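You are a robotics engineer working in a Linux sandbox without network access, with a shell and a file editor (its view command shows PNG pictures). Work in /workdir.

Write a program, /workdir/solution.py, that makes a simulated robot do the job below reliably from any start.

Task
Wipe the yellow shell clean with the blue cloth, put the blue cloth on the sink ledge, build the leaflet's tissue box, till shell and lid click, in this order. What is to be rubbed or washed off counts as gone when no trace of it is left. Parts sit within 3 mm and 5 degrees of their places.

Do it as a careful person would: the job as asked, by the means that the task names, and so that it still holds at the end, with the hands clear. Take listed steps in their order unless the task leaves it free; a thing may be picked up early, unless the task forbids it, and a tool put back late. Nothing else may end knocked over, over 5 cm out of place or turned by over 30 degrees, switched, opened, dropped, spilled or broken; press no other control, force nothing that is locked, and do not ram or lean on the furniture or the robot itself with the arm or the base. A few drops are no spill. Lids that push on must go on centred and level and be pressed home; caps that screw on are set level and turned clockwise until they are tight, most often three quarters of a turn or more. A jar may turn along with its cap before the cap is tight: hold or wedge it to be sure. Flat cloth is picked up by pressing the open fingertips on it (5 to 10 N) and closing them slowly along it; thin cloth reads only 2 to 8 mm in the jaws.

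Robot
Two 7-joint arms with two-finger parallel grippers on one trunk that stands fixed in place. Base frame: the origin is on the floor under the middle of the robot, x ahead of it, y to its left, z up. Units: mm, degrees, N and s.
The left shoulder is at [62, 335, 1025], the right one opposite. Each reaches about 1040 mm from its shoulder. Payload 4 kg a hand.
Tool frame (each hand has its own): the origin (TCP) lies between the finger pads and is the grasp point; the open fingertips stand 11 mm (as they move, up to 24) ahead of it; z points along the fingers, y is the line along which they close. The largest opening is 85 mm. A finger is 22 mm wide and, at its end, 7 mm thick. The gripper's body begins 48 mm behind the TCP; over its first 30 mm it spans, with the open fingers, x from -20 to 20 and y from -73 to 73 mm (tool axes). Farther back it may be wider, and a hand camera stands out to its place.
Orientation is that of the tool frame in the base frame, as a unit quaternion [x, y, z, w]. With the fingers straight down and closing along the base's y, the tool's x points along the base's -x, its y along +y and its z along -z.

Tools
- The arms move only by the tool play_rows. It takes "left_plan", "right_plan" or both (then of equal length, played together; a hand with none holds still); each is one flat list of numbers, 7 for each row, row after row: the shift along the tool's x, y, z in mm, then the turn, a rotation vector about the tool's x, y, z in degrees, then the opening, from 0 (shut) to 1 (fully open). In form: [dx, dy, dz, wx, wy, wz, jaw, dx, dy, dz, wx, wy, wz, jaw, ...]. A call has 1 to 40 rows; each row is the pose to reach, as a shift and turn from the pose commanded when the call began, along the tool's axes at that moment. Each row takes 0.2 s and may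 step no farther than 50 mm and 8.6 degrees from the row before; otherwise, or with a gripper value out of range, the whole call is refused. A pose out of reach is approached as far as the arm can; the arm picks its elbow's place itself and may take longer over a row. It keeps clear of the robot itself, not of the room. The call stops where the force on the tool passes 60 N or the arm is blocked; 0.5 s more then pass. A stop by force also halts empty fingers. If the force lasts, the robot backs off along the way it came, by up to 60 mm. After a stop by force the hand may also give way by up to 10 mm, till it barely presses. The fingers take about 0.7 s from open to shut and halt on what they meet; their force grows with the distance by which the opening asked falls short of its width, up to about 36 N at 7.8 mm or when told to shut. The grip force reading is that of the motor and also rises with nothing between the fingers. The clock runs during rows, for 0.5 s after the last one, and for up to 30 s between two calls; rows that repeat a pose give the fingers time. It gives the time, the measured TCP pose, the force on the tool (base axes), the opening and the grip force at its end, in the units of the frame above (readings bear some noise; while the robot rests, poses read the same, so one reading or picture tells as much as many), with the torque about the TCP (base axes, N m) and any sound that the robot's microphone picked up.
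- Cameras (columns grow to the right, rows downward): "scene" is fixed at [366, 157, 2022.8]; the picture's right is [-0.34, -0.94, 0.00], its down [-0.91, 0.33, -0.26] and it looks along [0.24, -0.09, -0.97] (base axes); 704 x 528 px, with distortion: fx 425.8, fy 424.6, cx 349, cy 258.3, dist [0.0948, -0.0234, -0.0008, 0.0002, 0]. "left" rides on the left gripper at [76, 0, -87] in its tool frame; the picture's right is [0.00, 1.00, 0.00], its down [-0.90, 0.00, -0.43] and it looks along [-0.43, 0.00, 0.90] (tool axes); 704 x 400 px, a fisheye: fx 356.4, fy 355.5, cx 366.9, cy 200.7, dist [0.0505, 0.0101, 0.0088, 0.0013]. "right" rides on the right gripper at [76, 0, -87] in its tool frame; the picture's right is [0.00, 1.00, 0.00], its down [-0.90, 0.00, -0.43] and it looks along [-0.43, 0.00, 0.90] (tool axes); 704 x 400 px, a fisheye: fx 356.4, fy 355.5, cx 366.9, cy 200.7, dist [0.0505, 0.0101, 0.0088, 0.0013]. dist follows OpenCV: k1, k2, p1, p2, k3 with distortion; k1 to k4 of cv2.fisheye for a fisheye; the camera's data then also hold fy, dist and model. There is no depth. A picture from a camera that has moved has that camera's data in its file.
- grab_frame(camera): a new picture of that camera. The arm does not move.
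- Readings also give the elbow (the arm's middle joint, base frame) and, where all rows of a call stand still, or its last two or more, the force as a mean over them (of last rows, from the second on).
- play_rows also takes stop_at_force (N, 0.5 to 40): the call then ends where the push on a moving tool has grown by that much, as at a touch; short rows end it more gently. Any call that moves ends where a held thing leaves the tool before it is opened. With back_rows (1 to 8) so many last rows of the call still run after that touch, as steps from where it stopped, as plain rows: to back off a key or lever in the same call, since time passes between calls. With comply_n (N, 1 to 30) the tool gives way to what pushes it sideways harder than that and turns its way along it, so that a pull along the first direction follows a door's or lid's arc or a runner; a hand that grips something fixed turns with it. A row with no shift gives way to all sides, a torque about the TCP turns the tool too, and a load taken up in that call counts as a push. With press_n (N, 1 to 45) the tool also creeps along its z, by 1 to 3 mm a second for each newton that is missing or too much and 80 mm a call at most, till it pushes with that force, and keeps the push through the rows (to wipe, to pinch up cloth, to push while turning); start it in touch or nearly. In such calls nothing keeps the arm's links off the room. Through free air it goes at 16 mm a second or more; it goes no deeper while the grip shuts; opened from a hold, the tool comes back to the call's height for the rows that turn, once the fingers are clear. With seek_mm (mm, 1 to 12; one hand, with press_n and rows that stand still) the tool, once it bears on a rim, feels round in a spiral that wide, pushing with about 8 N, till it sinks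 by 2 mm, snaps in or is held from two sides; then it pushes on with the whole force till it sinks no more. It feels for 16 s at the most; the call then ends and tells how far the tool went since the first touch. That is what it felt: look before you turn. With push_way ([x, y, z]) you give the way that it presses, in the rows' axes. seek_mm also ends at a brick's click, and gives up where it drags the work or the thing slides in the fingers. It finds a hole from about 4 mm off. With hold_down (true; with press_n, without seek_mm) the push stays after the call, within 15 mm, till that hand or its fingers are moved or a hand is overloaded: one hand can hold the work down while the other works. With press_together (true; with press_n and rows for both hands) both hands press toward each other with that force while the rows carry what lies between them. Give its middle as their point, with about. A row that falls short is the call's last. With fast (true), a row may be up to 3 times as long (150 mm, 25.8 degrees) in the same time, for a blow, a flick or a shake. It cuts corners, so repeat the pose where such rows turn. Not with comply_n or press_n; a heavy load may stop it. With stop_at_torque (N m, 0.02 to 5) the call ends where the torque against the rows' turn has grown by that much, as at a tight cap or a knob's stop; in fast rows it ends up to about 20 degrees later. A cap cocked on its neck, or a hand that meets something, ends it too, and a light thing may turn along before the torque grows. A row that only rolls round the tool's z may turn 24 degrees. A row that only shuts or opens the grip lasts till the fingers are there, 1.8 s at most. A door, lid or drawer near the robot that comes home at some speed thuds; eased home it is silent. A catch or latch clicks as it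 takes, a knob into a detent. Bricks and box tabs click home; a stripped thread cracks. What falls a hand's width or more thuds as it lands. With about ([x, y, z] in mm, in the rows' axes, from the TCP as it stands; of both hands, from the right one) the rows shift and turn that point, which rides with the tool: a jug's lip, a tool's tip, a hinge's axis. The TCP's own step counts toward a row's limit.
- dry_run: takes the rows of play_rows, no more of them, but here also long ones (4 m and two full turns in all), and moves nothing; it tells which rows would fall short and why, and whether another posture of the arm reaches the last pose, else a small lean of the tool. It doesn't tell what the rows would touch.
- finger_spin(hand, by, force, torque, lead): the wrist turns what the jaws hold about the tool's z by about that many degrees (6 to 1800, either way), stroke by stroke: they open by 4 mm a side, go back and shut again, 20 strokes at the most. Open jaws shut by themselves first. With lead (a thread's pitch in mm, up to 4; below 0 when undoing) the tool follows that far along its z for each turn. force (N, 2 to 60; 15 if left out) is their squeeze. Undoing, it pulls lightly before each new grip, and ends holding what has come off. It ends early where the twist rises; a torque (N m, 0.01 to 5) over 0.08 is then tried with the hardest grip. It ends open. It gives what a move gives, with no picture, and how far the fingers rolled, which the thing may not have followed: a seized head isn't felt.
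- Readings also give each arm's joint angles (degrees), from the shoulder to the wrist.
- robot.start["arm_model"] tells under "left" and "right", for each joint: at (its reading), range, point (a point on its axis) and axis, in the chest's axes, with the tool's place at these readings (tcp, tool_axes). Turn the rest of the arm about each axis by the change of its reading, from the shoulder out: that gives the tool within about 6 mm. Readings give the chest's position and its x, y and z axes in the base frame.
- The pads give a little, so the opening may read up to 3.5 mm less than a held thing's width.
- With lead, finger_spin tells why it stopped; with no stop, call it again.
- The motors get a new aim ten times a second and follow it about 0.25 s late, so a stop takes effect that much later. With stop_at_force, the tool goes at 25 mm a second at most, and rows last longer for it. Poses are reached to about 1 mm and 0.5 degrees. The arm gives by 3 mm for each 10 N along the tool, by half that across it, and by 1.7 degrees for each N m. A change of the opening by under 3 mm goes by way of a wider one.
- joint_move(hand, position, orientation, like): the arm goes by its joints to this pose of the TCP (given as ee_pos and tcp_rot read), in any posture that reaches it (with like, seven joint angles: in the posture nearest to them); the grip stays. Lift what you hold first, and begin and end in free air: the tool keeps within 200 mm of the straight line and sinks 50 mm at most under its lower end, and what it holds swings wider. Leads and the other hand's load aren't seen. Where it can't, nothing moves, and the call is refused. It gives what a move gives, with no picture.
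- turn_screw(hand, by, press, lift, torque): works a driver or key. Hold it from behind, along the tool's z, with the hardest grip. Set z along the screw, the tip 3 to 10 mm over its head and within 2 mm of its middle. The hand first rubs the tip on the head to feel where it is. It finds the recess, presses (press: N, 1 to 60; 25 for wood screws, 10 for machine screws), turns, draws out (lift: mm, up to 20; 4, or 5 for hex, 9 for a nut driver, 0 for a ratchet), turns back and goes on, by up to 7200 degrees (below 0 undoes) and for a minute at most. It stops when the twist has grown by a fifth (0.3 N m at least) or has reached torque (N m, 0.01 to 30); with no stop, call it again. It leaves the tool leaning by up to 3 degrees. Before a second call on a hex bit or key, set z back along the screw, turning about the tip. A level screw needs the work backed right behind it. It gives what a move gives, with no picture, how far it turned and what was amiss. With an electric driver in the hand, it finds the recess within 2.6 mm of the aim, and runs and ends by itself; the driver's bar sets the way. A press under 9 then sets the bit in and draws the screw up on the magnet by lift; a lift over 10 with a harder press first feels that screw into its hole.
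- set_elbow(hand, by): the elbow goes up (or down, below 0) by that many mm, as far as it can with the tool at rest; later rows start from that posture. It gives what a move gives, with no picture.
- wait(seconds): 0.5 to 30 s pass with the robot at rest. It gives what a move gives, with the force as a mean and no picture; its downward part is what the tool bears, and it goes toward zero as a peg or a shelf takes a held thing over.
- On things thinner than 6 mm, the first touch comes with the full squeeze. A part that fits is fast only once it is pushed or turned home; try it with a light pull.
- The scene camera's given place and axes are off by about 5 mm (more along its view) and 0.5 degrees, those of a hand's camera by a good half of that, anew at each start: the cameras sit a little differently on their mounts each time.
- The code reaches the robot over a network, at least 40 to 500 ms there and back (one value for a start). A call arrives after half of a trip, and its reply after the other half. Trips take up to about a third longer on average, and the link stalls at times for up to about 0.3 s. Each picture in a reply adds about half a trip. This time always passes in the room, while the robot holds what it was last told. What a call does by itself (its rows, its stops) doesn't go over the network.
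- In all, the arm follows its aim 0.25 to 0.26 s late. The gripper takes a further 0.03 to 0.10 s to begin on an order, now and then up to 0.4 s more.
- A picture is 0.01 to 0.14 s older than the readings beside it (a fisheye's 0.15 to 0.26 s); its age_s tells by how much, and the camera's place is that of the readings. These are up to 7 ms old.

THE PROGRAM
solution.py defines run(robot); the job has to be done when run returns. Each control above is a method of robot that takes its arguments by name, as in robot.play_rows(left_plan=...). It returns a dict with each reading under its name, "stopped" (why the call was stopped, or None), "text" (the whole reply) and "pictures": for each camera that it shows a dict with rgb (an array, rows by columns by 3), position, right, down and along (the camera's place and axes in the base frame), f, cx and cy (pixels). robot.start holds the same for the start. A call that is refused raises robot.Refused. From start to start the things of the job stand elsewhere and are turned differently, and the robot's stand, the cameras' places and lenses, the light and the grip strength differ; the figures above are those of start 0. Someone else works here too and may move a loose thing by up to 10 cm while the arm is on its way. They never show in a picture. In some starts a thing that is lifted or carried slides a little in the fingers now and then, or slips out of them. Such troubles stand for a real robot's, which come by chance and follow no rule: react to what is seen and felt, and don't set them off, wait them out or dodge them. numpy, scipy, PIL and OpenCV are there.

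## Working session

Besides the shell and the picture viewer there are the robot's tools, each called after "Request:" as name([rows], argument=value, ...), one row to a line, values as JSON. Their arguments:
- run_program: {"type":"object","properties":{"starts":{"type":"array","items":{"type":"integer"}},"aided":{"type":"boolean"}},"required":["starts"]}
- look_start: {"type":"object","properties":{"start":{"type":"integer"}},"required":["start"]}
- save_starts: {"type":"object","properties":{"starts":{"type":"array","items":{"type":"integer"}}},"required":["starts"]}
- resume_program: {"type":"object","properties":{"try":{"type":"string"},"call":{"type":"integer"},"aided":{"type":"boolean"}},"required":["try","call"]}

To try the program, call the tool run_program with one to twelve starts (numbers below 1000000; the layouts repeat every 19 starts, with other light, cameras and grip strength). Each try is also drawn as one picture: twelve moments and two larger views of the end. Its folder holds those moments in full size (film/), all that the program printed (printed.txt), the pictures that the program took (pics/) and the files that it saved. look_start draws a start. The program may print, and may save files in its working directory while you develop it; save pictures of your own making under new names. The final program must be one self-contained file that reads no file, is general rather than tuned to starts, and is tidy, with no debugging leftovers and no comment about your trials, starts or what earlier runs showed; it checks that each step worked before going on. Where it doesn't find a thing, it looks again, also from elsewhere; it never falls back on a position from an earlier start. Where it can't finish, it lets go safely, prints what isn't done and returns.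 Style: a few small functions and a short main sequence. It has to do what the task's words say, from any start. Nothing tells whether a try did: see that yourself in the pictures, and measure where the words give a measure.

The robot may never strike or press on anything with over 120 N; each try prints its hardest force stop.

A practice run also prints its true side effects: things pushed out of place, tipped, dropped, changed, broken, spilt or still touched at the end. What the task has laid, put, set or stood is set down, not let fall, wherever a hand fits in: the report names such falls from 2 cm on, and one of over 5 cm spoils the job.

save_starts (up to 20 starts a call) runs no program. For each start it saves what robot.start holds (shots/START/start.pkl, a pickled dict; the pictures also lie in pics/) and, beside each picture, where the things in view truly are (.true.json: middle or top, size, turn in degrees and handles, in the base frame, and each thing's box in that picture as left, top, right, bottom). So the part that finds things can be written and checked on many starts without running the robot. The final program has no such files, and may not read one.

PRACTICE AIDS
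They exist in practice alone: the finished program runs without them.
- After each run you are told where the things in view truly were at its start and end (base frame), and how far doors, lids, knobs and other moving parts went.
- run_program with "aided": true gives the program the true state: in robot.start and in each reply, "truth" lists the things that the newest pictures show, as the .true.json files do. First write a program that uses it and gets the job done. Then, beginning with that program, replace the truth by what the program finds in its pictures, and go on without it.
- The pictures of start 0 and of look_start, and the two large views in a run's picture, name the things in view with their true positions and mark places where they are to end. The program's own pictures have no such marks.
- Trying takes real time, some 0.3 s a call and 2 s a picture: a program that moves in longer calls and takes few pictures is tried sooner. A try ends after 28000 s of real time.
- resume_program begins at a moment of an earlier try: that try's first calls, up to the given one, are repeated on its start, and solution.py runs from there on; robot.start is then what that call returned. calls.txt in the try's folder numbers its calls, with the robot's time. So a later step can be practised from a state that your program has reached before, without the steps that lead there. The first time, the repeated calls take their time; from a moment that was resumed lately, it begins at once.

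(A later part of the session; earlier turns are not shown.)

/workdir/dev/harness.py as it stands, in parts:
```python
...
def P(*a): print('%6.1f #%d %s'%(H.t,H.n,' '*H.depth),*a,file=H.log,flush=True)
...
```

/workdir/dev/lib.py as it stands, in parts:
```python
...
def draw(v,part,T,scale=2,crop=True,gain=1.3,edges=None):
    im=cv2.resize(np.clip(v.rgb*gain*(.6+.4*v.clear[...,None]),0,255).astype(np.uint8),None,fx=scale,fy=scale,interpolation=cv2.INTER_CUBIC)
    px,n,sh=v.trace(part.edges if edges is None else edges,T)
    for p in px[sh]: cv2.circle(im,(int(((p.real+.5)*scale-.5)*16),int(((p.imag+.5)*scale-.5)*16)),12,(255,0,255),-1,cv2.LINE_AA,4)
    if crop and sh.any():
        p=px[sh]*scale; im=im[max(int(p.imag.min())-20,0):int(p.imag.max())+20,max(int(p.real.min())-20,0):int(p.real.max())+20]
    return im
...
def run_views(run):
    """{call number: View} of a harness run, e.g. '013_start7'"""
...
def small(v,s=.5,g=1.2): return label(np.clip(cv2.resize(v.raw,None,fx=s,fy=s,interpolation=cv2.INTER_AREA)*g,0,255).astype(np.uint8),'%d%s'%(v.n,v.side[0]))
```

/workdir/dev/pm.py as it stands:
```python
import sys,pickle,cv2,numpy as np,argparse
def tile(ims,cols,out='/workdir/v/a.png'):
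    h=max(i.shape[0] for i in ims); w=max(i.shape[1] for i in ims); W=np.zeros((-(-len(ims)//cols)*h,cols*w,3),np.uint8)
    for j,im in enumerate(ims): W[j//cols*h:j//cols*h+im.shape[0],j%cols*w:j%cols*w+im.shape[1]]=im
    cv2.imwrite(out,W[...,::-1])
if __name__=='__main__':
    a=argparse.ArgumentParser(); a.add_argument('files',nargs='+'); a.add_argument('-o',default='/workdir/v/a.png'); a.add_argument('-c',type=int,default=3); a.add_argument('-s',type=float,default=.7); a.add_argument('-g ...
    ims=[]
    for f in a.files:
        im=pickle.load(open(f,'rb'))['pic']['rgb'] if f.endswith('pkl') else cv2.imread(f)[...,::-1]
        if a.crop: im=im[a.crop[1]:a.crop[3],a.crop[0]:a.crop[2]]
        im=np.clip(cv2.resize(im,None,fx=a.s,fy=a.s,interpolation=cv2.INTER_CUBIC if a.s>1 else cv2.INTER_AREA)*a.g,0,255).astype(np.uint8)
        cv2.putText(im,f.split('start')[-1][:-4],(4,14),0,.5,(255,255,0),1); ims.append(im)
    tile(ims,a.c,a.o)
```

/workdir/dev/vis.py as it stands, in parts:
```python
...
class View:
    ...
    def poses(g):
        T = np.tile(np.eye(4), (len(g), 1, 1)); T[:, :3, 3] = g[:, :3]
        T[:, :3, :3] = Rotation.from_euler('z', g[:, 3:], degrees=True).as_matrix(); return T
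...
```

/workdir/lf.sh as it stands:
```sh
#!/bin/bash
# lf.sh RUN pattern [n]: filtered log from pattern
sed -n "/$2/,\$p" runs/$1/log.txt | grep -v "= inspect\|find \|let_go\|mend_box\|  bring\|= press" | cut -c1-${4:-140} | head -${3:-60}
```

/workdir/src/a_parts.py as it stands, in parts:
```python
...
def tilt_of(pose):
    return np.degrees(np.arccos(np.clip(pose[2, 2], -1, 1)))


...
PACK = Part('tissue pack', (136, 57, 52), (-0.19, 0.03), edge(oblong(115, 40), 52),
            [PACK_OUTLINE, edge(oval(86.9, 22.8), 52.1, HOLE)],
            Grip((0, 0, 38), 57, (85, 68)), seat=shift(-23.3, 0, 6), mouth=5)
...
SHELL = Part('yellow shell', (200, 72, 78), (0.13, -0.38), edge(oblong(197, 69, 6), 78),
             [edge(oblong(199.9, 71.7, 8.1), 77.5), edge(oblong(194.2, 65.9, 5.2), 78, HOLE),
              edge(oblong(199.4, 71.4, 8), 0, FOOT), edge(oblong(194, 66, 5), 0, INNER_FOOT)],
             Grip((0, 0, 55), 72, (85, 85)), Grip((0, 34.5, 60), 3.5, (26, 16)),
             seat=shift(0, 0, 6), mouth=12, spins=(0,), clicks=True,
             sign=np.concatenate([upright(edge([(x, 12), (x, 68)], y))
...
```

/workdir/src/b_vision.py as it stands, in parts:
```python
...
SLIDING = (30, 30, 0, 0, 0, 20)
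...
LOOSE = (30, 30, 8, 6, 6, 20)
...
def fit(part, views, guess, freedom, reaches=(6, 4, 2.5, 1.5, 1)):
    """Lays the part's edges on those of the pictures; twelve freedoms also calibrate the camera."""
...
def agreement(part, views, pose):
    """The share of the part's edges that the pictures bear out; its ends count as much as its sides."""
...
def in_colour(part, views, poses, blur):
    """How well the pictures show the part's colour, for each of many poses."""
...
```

```bash
cd /workdir; ./lf.sh 031_start117 "LANDED pack" 150 125 | grep -v "= feel\|= seated True\|check_hold\|END"
```

```text
 281.3 #142   LANDED pack [645.0, 223.0, 878.0] tilt 90 true off seat [ 145.2 -209.7   -4. ] yaw 82 tilt 90
 281.3 #142   !! Setback fit_in it slipped out of the fingers w [85.0, 85.4]
 288.1 #148    = spot pack_ 1 derr [-1.4  2.2  0. ] (644,225,850|97) tilt 0.0/90 ag [0.69]
 288.1 #148  fit_in pack 1
 288.1 #148   stage pack (480,28,856|105) 
 288.1 #148     hand_over pack (609,126,850|-75)
 288.1 #148      stage pack_ (559,0,1024|90) [R]
 305.2 #154         = locate pack_ derr [-0.3 -1.3 -0. ] (645,218,850|-83) tilt 6.9/90 ag [0.74, 0.65]
 318.7 #163           ~MOVED pack [645.0, 223.0, 878.0] -> [645.0, 223.0, 881.0] yaw 7.0 7.0 tilt 84 tcp [597. 218. 893.]
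 318.7 #163         = grasp L w 52.4 lean 7
 320.4 #164           ~MOVED pack [645.0, 223.0, 881.0] -> [644.0, 222.0, 908.0] yaw 7.0 7.0 tilt 84 tcp [596. 218. 920.]
 323.5 #165           ~MOVED pack [644.0, 222.0, 908.0] -> [563.0, 157.0, 919.0] yaw 7.0 -75.0 tilt 91 tcp [551. 203. 932.]
 326.0 #168           ~MOVED pack [564.0, 156.0, 920.0] -> [564.0, 156.0, 915.0] yaw -75.0 -75.0 tilt 91 tcp [552. 202. 927.]
 328.9 #169           ~MOVED pack [564.0, 156.0, 915.0] -> [565.0, 155.0, 879.0] yaw -75.0 -75.0 tilt 91 tcp [552. 201. 891.]
 349.0 #179       = locate pack_ derr [3.  0.8 1.5] (570,157,851|-165) tilt 5.7/90 ag [0.83, 0.55]
 365.8 #190         ~MOVED pack [564.0, 155.0, 878.0] -> [567.0, 156.0, 880.0] yaw -75.0 -75.0 tilt 94 tcp [578. 109. 894.]
 365.8 #190       = grasp R w 52.4 lean 6
 367.4 #191         ~MOVED pack [567.0, 156.0, 880.0] -> [568.0, 155.0, 894.0] yaw -75.0 -76.0 tilt 94 tcp [578. 109. 922.]
 372.3 #192         ~MOVED pack [568.0, 155.0, 894.0] -> [558.0, -8.0, 1033.0] yaw -76.0 -176.0 tilt 44 tcp [ 511.  -30. 1054
 393.3 #204         ~MOVED pack [558.0, -8.0, 1032.0] -> [558.0, -13.0, 1028.0] yaw -175.0 -176.0 tilt 45 tcp [ 561.    2. 10
 393.3 #204      !! Setback grasp the fingers met something w [85.4, 52.1]
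 403.3 #206      ~MOVED pack [558.0, -12.0, 1029.0] -> [571.0, 151.0, 1020.0] yaw -176.0 -76.0 tilt 96 tcp [ 579.  105. 1049.
 410.1 #209      ~MOVED pack [571.0, 151.0, 1020.0] -> [569.0, 155.0, 909.0] yaw -76.0 -76.0 tilt 95 tcp [578. 109. 938.]
 412.2 #210      ~MOVED pack [569.0, 155.0, 909.0] -> [569.0, 156.0, 887.0] yaw -76.0 -76.0 tilt 95 tcp [578. 110. 917.]
 413.3 #211      ~MOVED pack [569.0, 156.0, 887.0] -> [569.0, 154.0, 878.0] yaw -76.0 -75.0 tilt 90 tcp [579. 109. 917.]
 425.1 #219    = spot shell 1 err [ 0.1 -0.9 -0. ] yaw 0.4 tilt 0.0/0 ag [0.91]
 437.9 #225    = spot pot 1 err [-0.4 -0.7  0.5] yaw 0.0 tilt 0.0/0 ag [0.88]
 453.2 #232    = spot pack_ 1 derr [1.2 1.1 0.2] (570,155,850|15) tilt 0.0/90 ag [0.81]
 453.2 #232  fit_in pack 2
 453.2 #232   stage pack (480,28,856|105) 
 453.2 #232     hand_over pack (594,141,850|105)
 472.2 #239       = locate pack_ derr [2.7 0.7 1.6] (574,156,851|-165) tilt 5.6/90 ag [0.77, 0.55]
 489.6 #250         ~MOVED pack [569.0, 154.0, 878.0] -> [571.0, 155.0, 880.0] yaw -75.0 -74.0 tilt 93 tcp [583. 108. 894.]
 489.6 #250       = grasp R w 52.6 lean 6
 491.3 #251         ~MOVED pack [571.0, 155.0, 880.0] -> [571.0, 155.0, 908.0] yaw -74.0 -74.0 tilt 94 tcp [582. 108. 922.]
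 496.1 #252         ~MOVED pack [571.0, 155.0, 908.0] -> [560.0, -17.0, 1041.0] yaw -74.0 -177.0 tilt 45 tcp [ 511.  -31. 105
 520.9 #266       = grasp L w 58.5 lean 45
 566.9 #290    = locate pack err [-0.3  0.5  0.2] yaw -0.3 tilt 0.0/0 ag [0.92, 0.94]
 577.5 #297    = grasp L w 56.7 lean 0
 582.0 #299      ~SLID pack [-0.7  0.1  6.6] tilt 0 tcp (480,30,934|-75) w 56.7
 588.7 #304    = insert true off seat [-0.7 -0.8  0. ] yaw 0 tilt 0
 598.4 #313  RESULT pack ok 205 true off seat [ 0.2 -1.1  0. ] yaw 0 tilt 0
 598.4 #313  fit_in frame 0
 617.6 #325    = locate frame err [-0.4  0.1  0.6] yaw -0.1 tilt 0.0/0 ag [0.94, 0.83]
 628.4 #332    = grasp L w 55.8 lean 0
 636.0 #334      ~SLID frame [0.6 0.4 5.6] tilt 0 tcp (479,28,953|-75) w 56.0
 649.4 #344    = insert true off seat [-0.5  0.2  1.5] yaw 0 tilt 1
 663.2 #356  RESULT frame ok 43 true off seat [-0.2  1.1  0. ] yaw 0 tilt 0
 663.2 #356  fit_in shell 0
 688.3 #369    = locate shell err [ 0.2 -0.4 -0.1] yaw 0.4 tilt 0.0/0 ag [0.9, 0.86]
 699.5 #376    = grasp R w 72.0 lean 0
 706.5 #378      ~SLID shell [-0.1  0.4  5.1] tilt 0 tcp (451,-22,1006|46) w 72.0
 706.5 #378   DROP shell at 76 (451,-22,1006|46)
 708.0 #379      ~SLID shell [-19.8  14.7  73.8] tilt 27 tcp (451,-21,1026|46) w 84.7
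 709.6 #381   LANDED shell [448.0, -46.0, 930.0] tilt 27 true off seat [-87.   50.2  35. ] yaw -59 tilt 27
 709.6 #381   !! Setback insert it slipped out of the fingers w [85.4, 84.7]
 709.6 #381   = seated False ag 0.86 true off seat [-87.   50.2  35. ] yaw -59 tilt 27
 717.0 #387    = spot shell 0  ag [0.34]
 731.1 #393    = spot shell 0  ag [0.26]
 756.5 #406    = spot shell_ 1 derr [123.4 426.  -25.6] (570,383,869|1) tilt 5.9/27 ag [0.62]
 756.5 #406  fit_in shell 1
 782.6 #412   stage shell (474,51,856|105) 
 782.6 #412     hand_over shell (474,-174,850|-165)
 794.5 #418      !! Setback locate it is not where it was w [85.4, 84.7]
 794.5 #418   = seated False ag 0.19 true off seat [-92.1  50.5  34. ] yaw -59 tilt 25
 806.8 #425    = spot pot 1 err [ 0.6 -1.1  1.1] yaw 0.0 tilt 0.0/0 ag [0.82]
 821.1 #432    = spot shell_ 1 derr [136.5 433.4 -32.1] (585,382,861|179) tilt 0.0/25 ag [0.52]
 821.1 #432  fit_in shell 2
 837.3 #438   stage shell (474,51,856|105) 
 837.3 #438     hand_over shell (474,-174,850|-15)
 849.3 #444      !! Setback locate it is not where it was w [85.4, 84.7]
 849.3 #444   = seated False ag 0.18 true off seat [-92.1  50.5  34. ] yaw -59 tilt 25
 858.2 #450    = spot shell_ 0  ag [0.47]
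 872.6 #456    = spot shell_ 1 derr [-14.2 460.4 -44.2] (435,409,849|-0) tilt 0.0/25 ag [0.83]
 872.6 #456  fit_in shell 3
 889.0 #462      = spot frame 1 err [0.3 0.  3.2] yaw -0.2 tilt 0.0/0 ag [0.64]
 889.0 #462    fit_in frame 1
 889.0 #462      stage frame (480,29,908|105)
 900.1 #466           ~MOVED shell [449.0, -51.0, 929.0] -> [450.0, -88.0, 925.0] yaw 46.0 19.0 tilt 80 tcp [465.  82. 960.]
 900.1 #466           ~MOVED pack [480.0, 28.0, 882.0] -> [489.0, 30.0, 882.0] yaw -75.0 -75.0 tilt 0 tcp [465.  82. 960.]
 900.1 #466           ~MOVED frame [480.0, 28.0, 916.0] -> [546.0, 20.0, 885.0] yaw 105.0 104.0 tilt 113 tcp [465.  82. 960.]
 901.5 #468        !! Setback locate it is not where it was w [85.4, 84.7]
 909.1 #474      = spot frame 1 err [ -3.4 -25.6 -11.9] yaw -3.9 tilt 0.0/113 ag [0.92]
 909.1 #474    fit_in frame 2
 909.1 #474      stage frame (480,29,908|105)
 920.9 #480         = locate frame err [ -2.9 -26.  -11.5] yaw -3.8 tilt 0.0/113 ag [0.88, 0.86]
 920.9 #480        hand_over frame (594,141,850|105)
 920.9 #480         stage frame_ (559,0,1082|90) [R]
 920.9 #480           move_aside pot [[[arr3 arr3]] (572,23,850|100)]
 937.4 #487              = locate pot err [ 5.3  4.3 -0.1] yaw 0.0 tilt 0.0/0 ag [0.86, 0.84]
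 949.1 #495              = grasp R w 33.8 lean 0
 978.0 #511            = locate frame_ derr [ 25.7   4.1 -26.2] (572,24,850|100) tilt 0.0/113 ag [0.84, 0.85]
 994.1 #522              ~MOVED shell [450.0, -88.0, 925.0] -> [465.0, -168.0, 889.0] yaw 19.0 26.0 tilt 0 tcp [592.  28. 884
 994.1 #522              ~MOVED frame [546.0, 20.0, 885.0] -> [572.0, 24.0, 859.0] yaw 104.0 100.0 tilt 180 tcp [592.  28. 88
 994.1 #522              ~MOVED pot [618.0, -10.0, 897.0] -> [384.0, -83.0, 897.0] yaw -28.0 -13.0 tilt 0 tcp [592.  28. 884.
 994.1 #522            = grasp L w 13.9 lean 0
 995.7 #523              ~MOVED frame [572.0, 24.0, 859.0] -> [572.0, 24.0, 887.0] yaw 100.0 100.0 tilt 180 tcp [592.  28. 91
 997.8 #524              ~MOVED frame [572.0, 24.0, 887.0] -> [594.0, 140.0, 893.0] yaw 100.0 105.0 tilt 180 tcp [614. 147. 9
1003.2 #528              ~MOVED frame [594.0, 141.0, 893.0] -> [594.0, 140.0, 859.0] yaw 105.0 105.0 tilt 179 tcp [614. 146. 
1023.6 #538          = locate frame_ derr [0.3 0.1 0.5] (594,140,850|-75) tilt 0.0/180 ag [0.85, 0.8]
1032.0 #544          = grasp R w 56.0 lean 0
1033.6 #545            ~MOVED frame [594.0, 140.0, 859.0] -> [594.0, 140.0, 887.0] yaw 105.0 105.0 tilt 180 tcp [604. 101. 90
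1036.9 #546            ~MOVED frame [594.0, 140.0, 887.0] -> [723.0, 15.0, 858.0] yaw 105.0 82.0 tilt 180 tcp [ 599.   82. 10
1036.9 #546            ~ heard: thud
1036.9 #546            ~stop stopped in row 14 (right hand): the held thing left the tool; the commanded pose is now the meas
1036.9 #546         !! Setback hand_over it slipped out of the fingers w [85.1, 0.0]
1052.3 #556      = spot shell_ 1 derr [103.3 588.2   1.2] (565,418,854|-2) tilt 6.3/0 ag [0.57]
1070.2 #563      = spot pot 1 err [ 0.1 -1.   1. ] yaw 0.0 tilt 0.0/0 ag [0.86]
1086.8 #570      = spot frame 1 err [-0.   0.7 15.8] yaw 0.6 tilt 0.0/180 ag [0.9]
1086.8 #570    fit_in frame 3
1096.2 #576       = seated False ag 0.94 true off seat [-0.6 -8.1  0. ] yaw 0 tilt 0
1104.8 #582        = spot pack 1 err [ 0.7 -1.6  1.3] yaw 0.0 tilt 0.0/0 ag [0.82]
1104.8 #582      fit_in pack 1
1125.5 #594        = locate pack err [ 0.4  0.3 -0.3] yaw -0.2 tilt 0.0/0 ag [0.93, 0.62]
1140.4 #604        = grasp L w 56.7 lean 0
1150.0 #611        = insert true off seat [0.8 0.9 0. ] yaw 0 tilt 0
1159.8 #620     stage frame (480,29,908|105) 
1172.5 #626        = locate frame err [-0.5 -0.  15.7] yaw 0.3 tilt 0.0/180 ag [0.75, 0.76]
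1172.5 #626       hand_over frame (624,36,850|105)
1183.6 #632         = locate frame_ derr [-0.   0.3  0.8] (723,15,850|82) tilt 0.0/180 ag [0.83, 0.8]
1197.7 #642         = grasp L w 56.1 lean 4
1199.3 #643           ~MOVED frame [724.0, 15.0, 859.0] -> [724.0, 15.0, 886.0] yaw 82.0 82.0 tilt 178 tcp [728.  55. 907.]
1207.5 #644           ~MOVED frame [724.0, 15.0, 886.0] -> [561.0, 8.0, 1082.0] yaw 82.0 -175.0 tilt 90 tcp [ 560.   29. 1123
1223.9 #653         = grasp R w 56.2 lean 91
```

```bash
cd /workdir; ./lf.sh 031_start120 "RESULT frame" 150 125 | grep -v "= feel\|= seated True\|check_hold\|END"; ./lf.sh 031_start13 "LANDED pack" 14 125 | grep -v "= feel\|= seated True\|check_hold\|END"
```

```text
 392.6 #205  RESULT frame ok 49 true off seat [0.3 0.  0. ] yaw 0 tilt 0
 392.6 #205  fit_in shell 0
 420.5 #216      ~MOVED shell [671.0, -224.0, 889.0] -> [712.0, -249.0, 889.0] yaw -164.0 -165.0 tilt 0 tcp [ 671. -224.  960
 422.0 #217      ~MOVED shell [712.0, -249.0, 889.0] -> [755.0, -275.0, 889.0] yaw -165.0 -162.0 tilt 0 tcp [ 671. -223.  960
 422.0 #218   !! Setback locate it is not where it was w [85.4, 85.1]
 422.0 #218   = seated False ag 0.03 true off seat [315. 157.  -6.] yaw -72 tilt 0
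 430.4 #224    = spot shell 1 err [-0.5 -1.   0.8] yaw 0.5 tilt 0.0/0 ag [0.3]
 430.4 #224  fit_in shell 1
 469.3 #242    = locate shell err [-0.2 -0.3  0.2] yaw 0.4 tilt 0.0/0 ag [0.83, 0.68]
 485.8 #252    = grasp R w 71.8 lean 1
 491.6 #254      ~SLID shell [-1.8  0.8 21.9] tilt 1 tcp (634,-30,1010|74) w 71.8
 491.6 #254   DROP shell at 78 (634,-30,1010|74)
 493.1 #255      ~SLID shell [  8.1  91.  104.8] tilt 90 tcp (633,-30,1030|74) w 85.3
 494.8 #257   LANDED shell [724.0, -48.0, 886.0] tilt 90 true off seat [ 88. 126.  -9.] yaw -22 tilt 90
 494.8 #257   !! Setback insert it slipped out of the fingers w [85.4, 85.3]
 494.8 #257   = seated False ag 0.68 true off seat [ 88. 126.  -9.] yaw -22 tilt 90
 504.0 #263    = spot pot 1 err [-1.1  0.4  0.2] yaw 0.0 tilt 0.0/0 ag [0.82]
 514.6 #269    = spot shell_ 1 derr [ 1.7 -0.5 -1.4] (726,-48,849|159) tilt 0.0/90 ag [0.8]
 514.6 #269  fit_in shell 2
 530.8 #275   stage shell (598,40,856|-90) 
 530.8 #275     hand_over shell (718,-140,850|45)
 530.8 #275      stage shell_ (690,0,1024|-90) [L]
 559.5 #281         = locate shell_ derr [-0.3 -0.3 -1.1] (724,-48,849|-22) tilt 0.0/90 ag [0.7, 0.63]
 577.9 #293         = grasp R w 77.6 lean 0
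 579.7 #294           ~MOVED shell [724.0, -48.0, 886.0] -> [724.0, -48.0, 913.0] yaw -112.0 -112.0 tilt 89 tcp [706. -93. 94
 581.9 #295           ~MOVED shell [724.0, -48.0, 913.0] -> [747.0, -95.0, 926.0] yaw -112.0 -150.0 tilt 90 tcp [ 705. -119. 
 584.8 #298           ~MOVED shell [747.0, -95.0, 927.0] -> [748.0, -94.0, 921.0] yaw -150.0 -150.0 tilt 90 tcp [ 706. -118. 
 587.8 #299           ~MOVED shell [748.0, -94.0, 921.0] -> [748.0, -95.0, 886.0] yaw -150.0 -150.0 tilt 90 tcp [ 706. -119. 
 609.0 #309      !! Setback locate it is not where it was w [85.4, 85.3]
 609.0 #309   = seated False ag 0.2 true off seat [135. 150.  -9.] yaw -60 tilt 90
 626.0 #316    = spot shell_ 1 derr [-0.8 -1.   0.7] (747,-96,851|120) tilt 0.0/90 ag [0.76]
 626.0 #316  fit_in shell 3
 650.5 #323      = spot frame 1 err [-0.5 -0.4  1.1] yaw -0.0 tilt 0.0/0 ag [0.82]
 650.5 #323    fit_in frame 1
 650.5 #323      stage frame (598,63,908|-90)
 686.6 #330         = locate frame err [-0.1 -0.1  1.2] yaw 0.4 tilt 0.0/0 ag [0.72, 0.72]
 700.0 #339         = grasp R w 2.7 lean 0
 705.1 #341           ~SLID frame [ 0.7 -0.3  3.7] tilt 1 tcp (699,-273,976|-60) w 2.7
 750.4 #366      = locate frame err [-0.5 -0.1  1.1] yaw -0.1 tilt 0.0/0 ag [0.8, 0.74]
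 773.5 #381      = grasp R w 55.9 lean 0
 778.4 #383        ~SLID frame [-40.  -35.6 101.3] tilt 171 tcp (661,-62,973|66) w 0.1
 778.4 #383        ~stop stopped in row 12 (right hand): the held thing left the tool; the commanded pose is now the measured
 778.4 #383     !! Setback insert it slipped out of the fingers w [85.4, 0.1]
 790.8 #392      = spot frame 1 err [-0.5 -1.3 14.6] yaw 0.0 tilt 7.9/171 ag [0.93]
 790.8 #392    fit_in frame 2
 801.1 #398     stage frame (598,63,908|-90) 
 829.7 #404        = locate frame err [ 0.2 -0.8 15.1] yaw -0.2 tilt 9.3/171 ag [0.81, 0.72]
 845.9 #414       !! Setback grasp the grasp missed w [85.4, 0.0]
 859.5 #423      = spot shell_ 1 derr [ 0.4 -1.1 -0.6] (750,-97,849|121) tilt 0.0/90 ag [0.72]
 877.3 #429      = spot pot 1 err [-1.6  0.7  0.9] yaw 0.0 tilt 0.0/0 ag [0.34]
 892.1 #435      = spot frame 1 err [ 0.9 -0.9 16.3] yaw 0.0 tilt 9.8/171 ag [0.89]
 892.1 #435    fit_in frame 3
 903.0 #441     stage frame (597,63,908|-90) 
 931.7 #447        = locate frame err [-0.  -1.1 14.7] yaw -0.1 tilt 8.8/171 ag [0.9, 0.83]
 931.7 #447       hand_over frame (748,-275,850|120)
 931.7 #447        stage frame_ (690,0,1082|-90) [L]
 931.7 #447         !! GiveUp stage there is no place for the steel frame w [85.4, 85.2]
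 931.7 #447  RESULT shell FAILED there is no place for the steel frame 242 true off seat [136. 153.  -9.] yaw -59 tilt 90
 946.5 #448  wall 1218.1120851039886 cpu 174.078370396
 216.7 #108   LANDED pack [798.0, 319.0, 882.0] tilt 7 true off seat [ 212.3 -116.     0. ] yaw 17 tilt 7
 216.7 #108   !! Setback fit_in it slipped out of the fingers w [85.3, 85.3]
 224.2 #114    = spot pack 1 err [ 1.3  3.8 -0.4] yaw 0.6 tilt 7.3/7 ag [0.96]
 224.2 #114  fit_in pack 1
 243.2 #124      ~MOVED pack [798.0, 319.0, 882.0] -> [835.0, 271.0, 876.0] yaw 107.0 104.0 tilt 0 tcp [792. 320. 940.]
 244.5 #125      ~MOVED pack [835.0, 271.0, 876.0] -> [849.0, 248.0, 876.0] yaw 104.0 104.0 tilt 0 tcp [792. 320. 939.]
 244.5 #126   !! Setback locate it is not where it was w [85.3, 85.3]
 253.8 #132    = spot shell 1 err [-0.6 -0.1  0.3] yaw 0.6 tilt 0.0/0 ag [0.86]
 270.5 #139    = spot pot 1 err [-0.5  0.2  0.2] yaw 0.0 tilt 0.0/0 ag [0.86]
 286.1 #146    = spot pack 1 err [-0.7  0.9  0. ] yaw 0.5 tilt 0.0/0 ag [0.97]
 286.1 #146  fit_in pack 2
 308.6 #158    = locate pack err [-0.3  0.7 -0. ] yaw 0.4 tilt 0.0/0 ag [0.93, 0.94]
 317.0 #164    = grasp L w 64.7 lean 17
 318.7 #165      ~SLID pack [0.1 0.4 2.5] tilt 5 tcp (849,249,917|-76) w 62.4
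```

```bash
cd /workdir; grep "check_hold" runs/031_start117/log.txt | sed -n 2,7p | cut -c1-130; cd dev; cat > t5.py <<'E'
from lib import *
ims=[]
def show(run,ns,shape,free=LOOSE):
    V=run_views(run); vs=[V[max(k for k in V if k<=n)] for n in ns]; T=vs[-1].poses[shape]; P=fit(shape,vs,fit(shape,vs[:1],T,SLIDING,(10,6,4,2.5,1.5)),free)
    print(run,ns,[round(agreement(shape,[v],P),2) for v in vs],tilt_of(P),P[:3,3],in_colour(shape,vs,P[None],2))
    for v in vs: ims.append(cv2.resize(draw(v,shape,P,2,False),None,fx=.37,fy=.37,interpolation=cv2.INTER_AREA))
show('031_start117',(176,179),PACK.twins[0]); show('031_start120',(306,309),SHELL.twins[0]); show('031_start120',(278,281),SHELL.twins[0]); show('031_start117',(415,418),SHELL.twins[0])
V=run_views('031_start117')
for n in (194,384,387,390): ims.append(cv2.resize(small(V[max(k for k in V if k<=n)],1),None,fx=.74,fy=.74,interpolation=cv2.INTER_AREA))
tile(ims,3)
E
python3 t5.py
```

```text
 324.9 #167         = check_hold derr [-0.7  0.6 -2.1] (563,157,889|-165) tilt 0.2/91 ag 0.34
 373.7 #194       = check_hold derr [  1.2 -11.3  11.3] (559,1,1023|90) tilt 44.8/44 ag 0.33
 404.8 #208    = check_hold derr [-2.2  0.8  5.1] (572,153,997|-166) tilt 6.8/96 ag 0.6
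 497.5 #254       = check_hold derr [-0.9 -5.9 -1. ] (559,-3,1020|90) tilt 45.0/45 ag 0.56
 535.6 #273      = check_hold err [ 2.   2.1 -0.6] yaw -1.8 tilt 3.2/1 ag 0.52
 583.4 #301    = check_hold err [-0.4  0.4  1.2] yaw -0.4 tilt 0.4/0 ag 0.89
031_start117 (176, 179) [np.float64(0.83), np.float64(0.55)] 5.663798850284064 [569.59589512 156.87150186 851.12691639] [0.52012436]
031_start120 (306, 309) [np.float64(0.92), np.float64(0.54)] 0.9062010529309314 [747.85055313 -96.05933005 849.08754269] [0.8503285]
031_start120 (278, 281) [np.float64(0.71), np.float64(0.64)] 1.966085472408323 [725.3613628  -48.52109708 849.75900367] [0.85230099]
031_start117 (415, 418) [np.float64(0.35), np.float64(0.22)] 2.097080396189012 [577.64064462 379.89618504 877.97787814] [0.346122]
```

View /workdir/v/a.png

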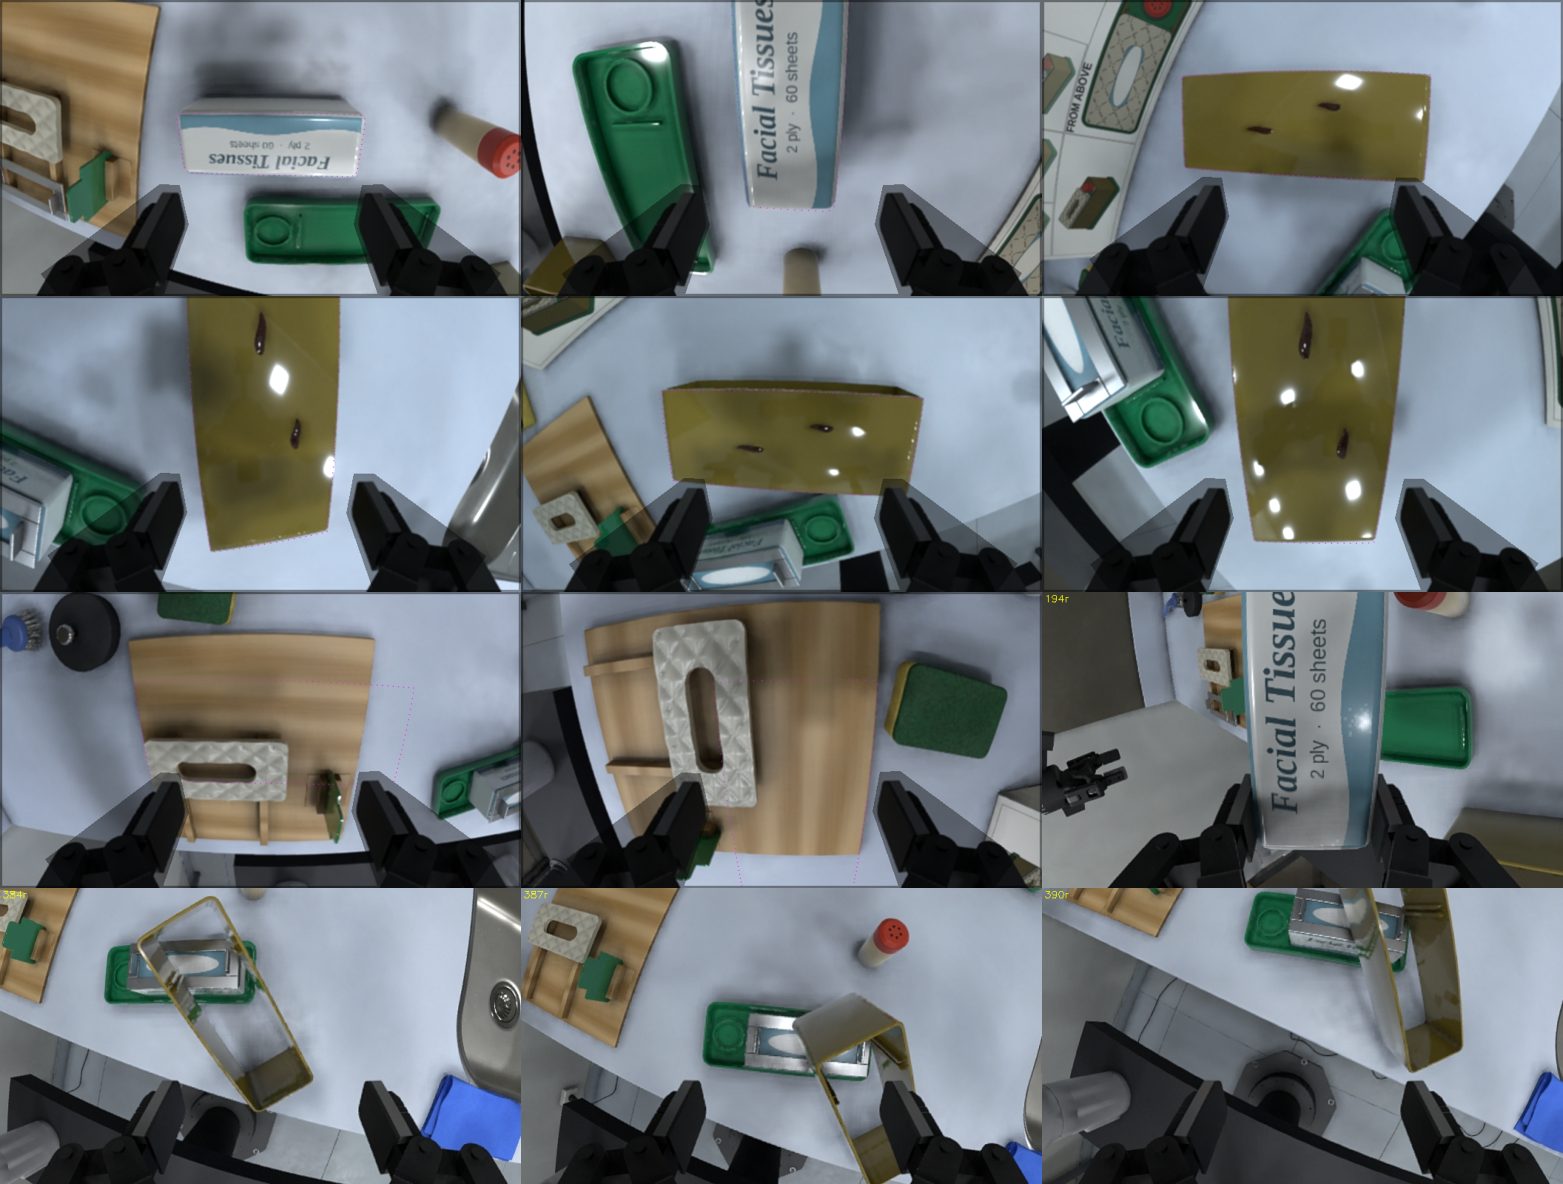

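```bash
cd /workdir; for r in 021 024 029; do grep -h "= grasp" runs/${r}_start*/log.txt | awk '$NF>9 {print $(NF-2), $NF}' | sort -n | tr '\n' ';'; echo; done; grep -h "MOVED" runs/0{15,21}_start*/log.txt | grep "shell" | cut -c1-110 | head -20
```

```text
2.7 15;2.8 30;2.9 15;2.9 15;2.9 20;56.7 14;

2.7 15;2.7 20;2.8 20;2.9 10;2.9 30;3.0 10;3.0 15;55.9 91;56.1 19;61.3 10;62.9 12;
 680.4 #431      ~MOVED shell [542.0, 27.0, 895.0] -> [537.0, 14.0, 920.0] yaw -105.0 -105.0 tilt 16 tcp [521.
 681.8 #432      ~MOVED shell [537.0, 14.0, 920.0] -> [533.0, 2.0, 895.0] yaw -105.0 -105.0 tilt 0 tcp [520. -
 722.6 #463      ~MOVED shell [533.0, 2.0, 895.0] -> [531.0, -9.0, 917.0] yaw -105.0 -106.0 tilt 14 tcp [514. 
 729.0 #464      ~MOVED shell [531.0, -9.0, 917.0] -> [530.0, -14.0, 924.0] yaw -106.0 -106.0 tilt 18 tcp [514
 731.6 #465      ~MOVED shell [530.0, -14.0, 924.0] -> [523.0, -42.0, 895.0] yaw -106.0 -116.0 tilt 0 tcp [ 46
 792.1 #503      ~MOVED shell [523.0, -43.0, 896.0] -> [519.0, -53.0, 917.0] yaw -116.0 -118.0 tilt 14 tcp [ 4
 798.5 #504      ~MOVED shell [519.0, -53.0, 917.0] -> [516.0, -57.0, 924.0] yaw -118.0 -118.0 tilt 18 tcp [ 4
 800.7 #505      ~MOVED shell [516.0, -57.0, 924.0] -> [492.0, -115.0, 895.0] yaw -118.0 -136.0 tilt 0 tcp [ 4
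 855.0 #545      ~MOVED shell [492.0, -116.0, 896.0] -> [479.0, -126.0, 895.0] yaw -136.0 -139.0 tilt 0 tcp [ 
 894.2 #573      ~MOVED shell [479.0, -126.0, 896.0] -> [469.0, -133.0, 916.0] yaw -138.0 -137.0 tilt 14 tcp [
 900.5 #574      ~MOVED shell [469.0, -133.0, 916.0] -> [466.0, -136.0, 923.0] yaw -137.0 -137.0 tilt 18 tcp [
 903.2 #575      ~MOVED shell [466.0, -136.0, 923.0] -> [152.0, -327.0, 45.0] yaw -137.0 -25.0 tilt 0 tcp [ 37
 575.8 #339      ~MOVED shell [519.0, 31.0, 895.0] -> [531.0, 34.0, 920.0] yaw 15.0 15.0 tilt 16 tcp [592.  50
 577.0 #340      ~MOVED shell [531.0, 34.0, 920.0] -> [547.0, 38.0, 895.0] yaw 15.0 15.0 tilt 0 tcp [591.  50.
 727.9 #440      ~MOVED shell [548.0, 36.0, 895.0] -> [556.0, 36.0, 895.0] yaw 13.0 13.0 tilt 0 tcp [614.  52.
 806.7 #496      ~MOVED shell [558.0, 34.0, 895.0] -> [566.0, 35.0, 895.0] yaw 12.0 13.0 tilt 0 tcp [632.  50.
 556.4 #273      ~MOVED shell [474.0, 49.0, 895.0] -> [470.0, 64.0, 920.0] yaw 105.0 105.0 tilt 16 tcp [455. 1
 557.9 #274      ~MOVED shell [470.0, 64.0, 920.0] -> [463.0, 76.0, 895.0] yaw 105.0 107.0 tilt 0 tcp [455. 12
 613.1 #359      ~MOVED shell [596.0, -36.0, 895.0] -> [600.0, -23.0, 919.0] yaw 75.0 75.0 tilt 15 tcp [616.  
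 614.4 #360      ~MOVED shell [600.0, -23.0, 919.0] -> [604.0, -9.0, 895.0] yaw 75.0 75.0 tilt 0 tcp [617.  36grep: runs/024_start*/log.txt: No such file or directory
```

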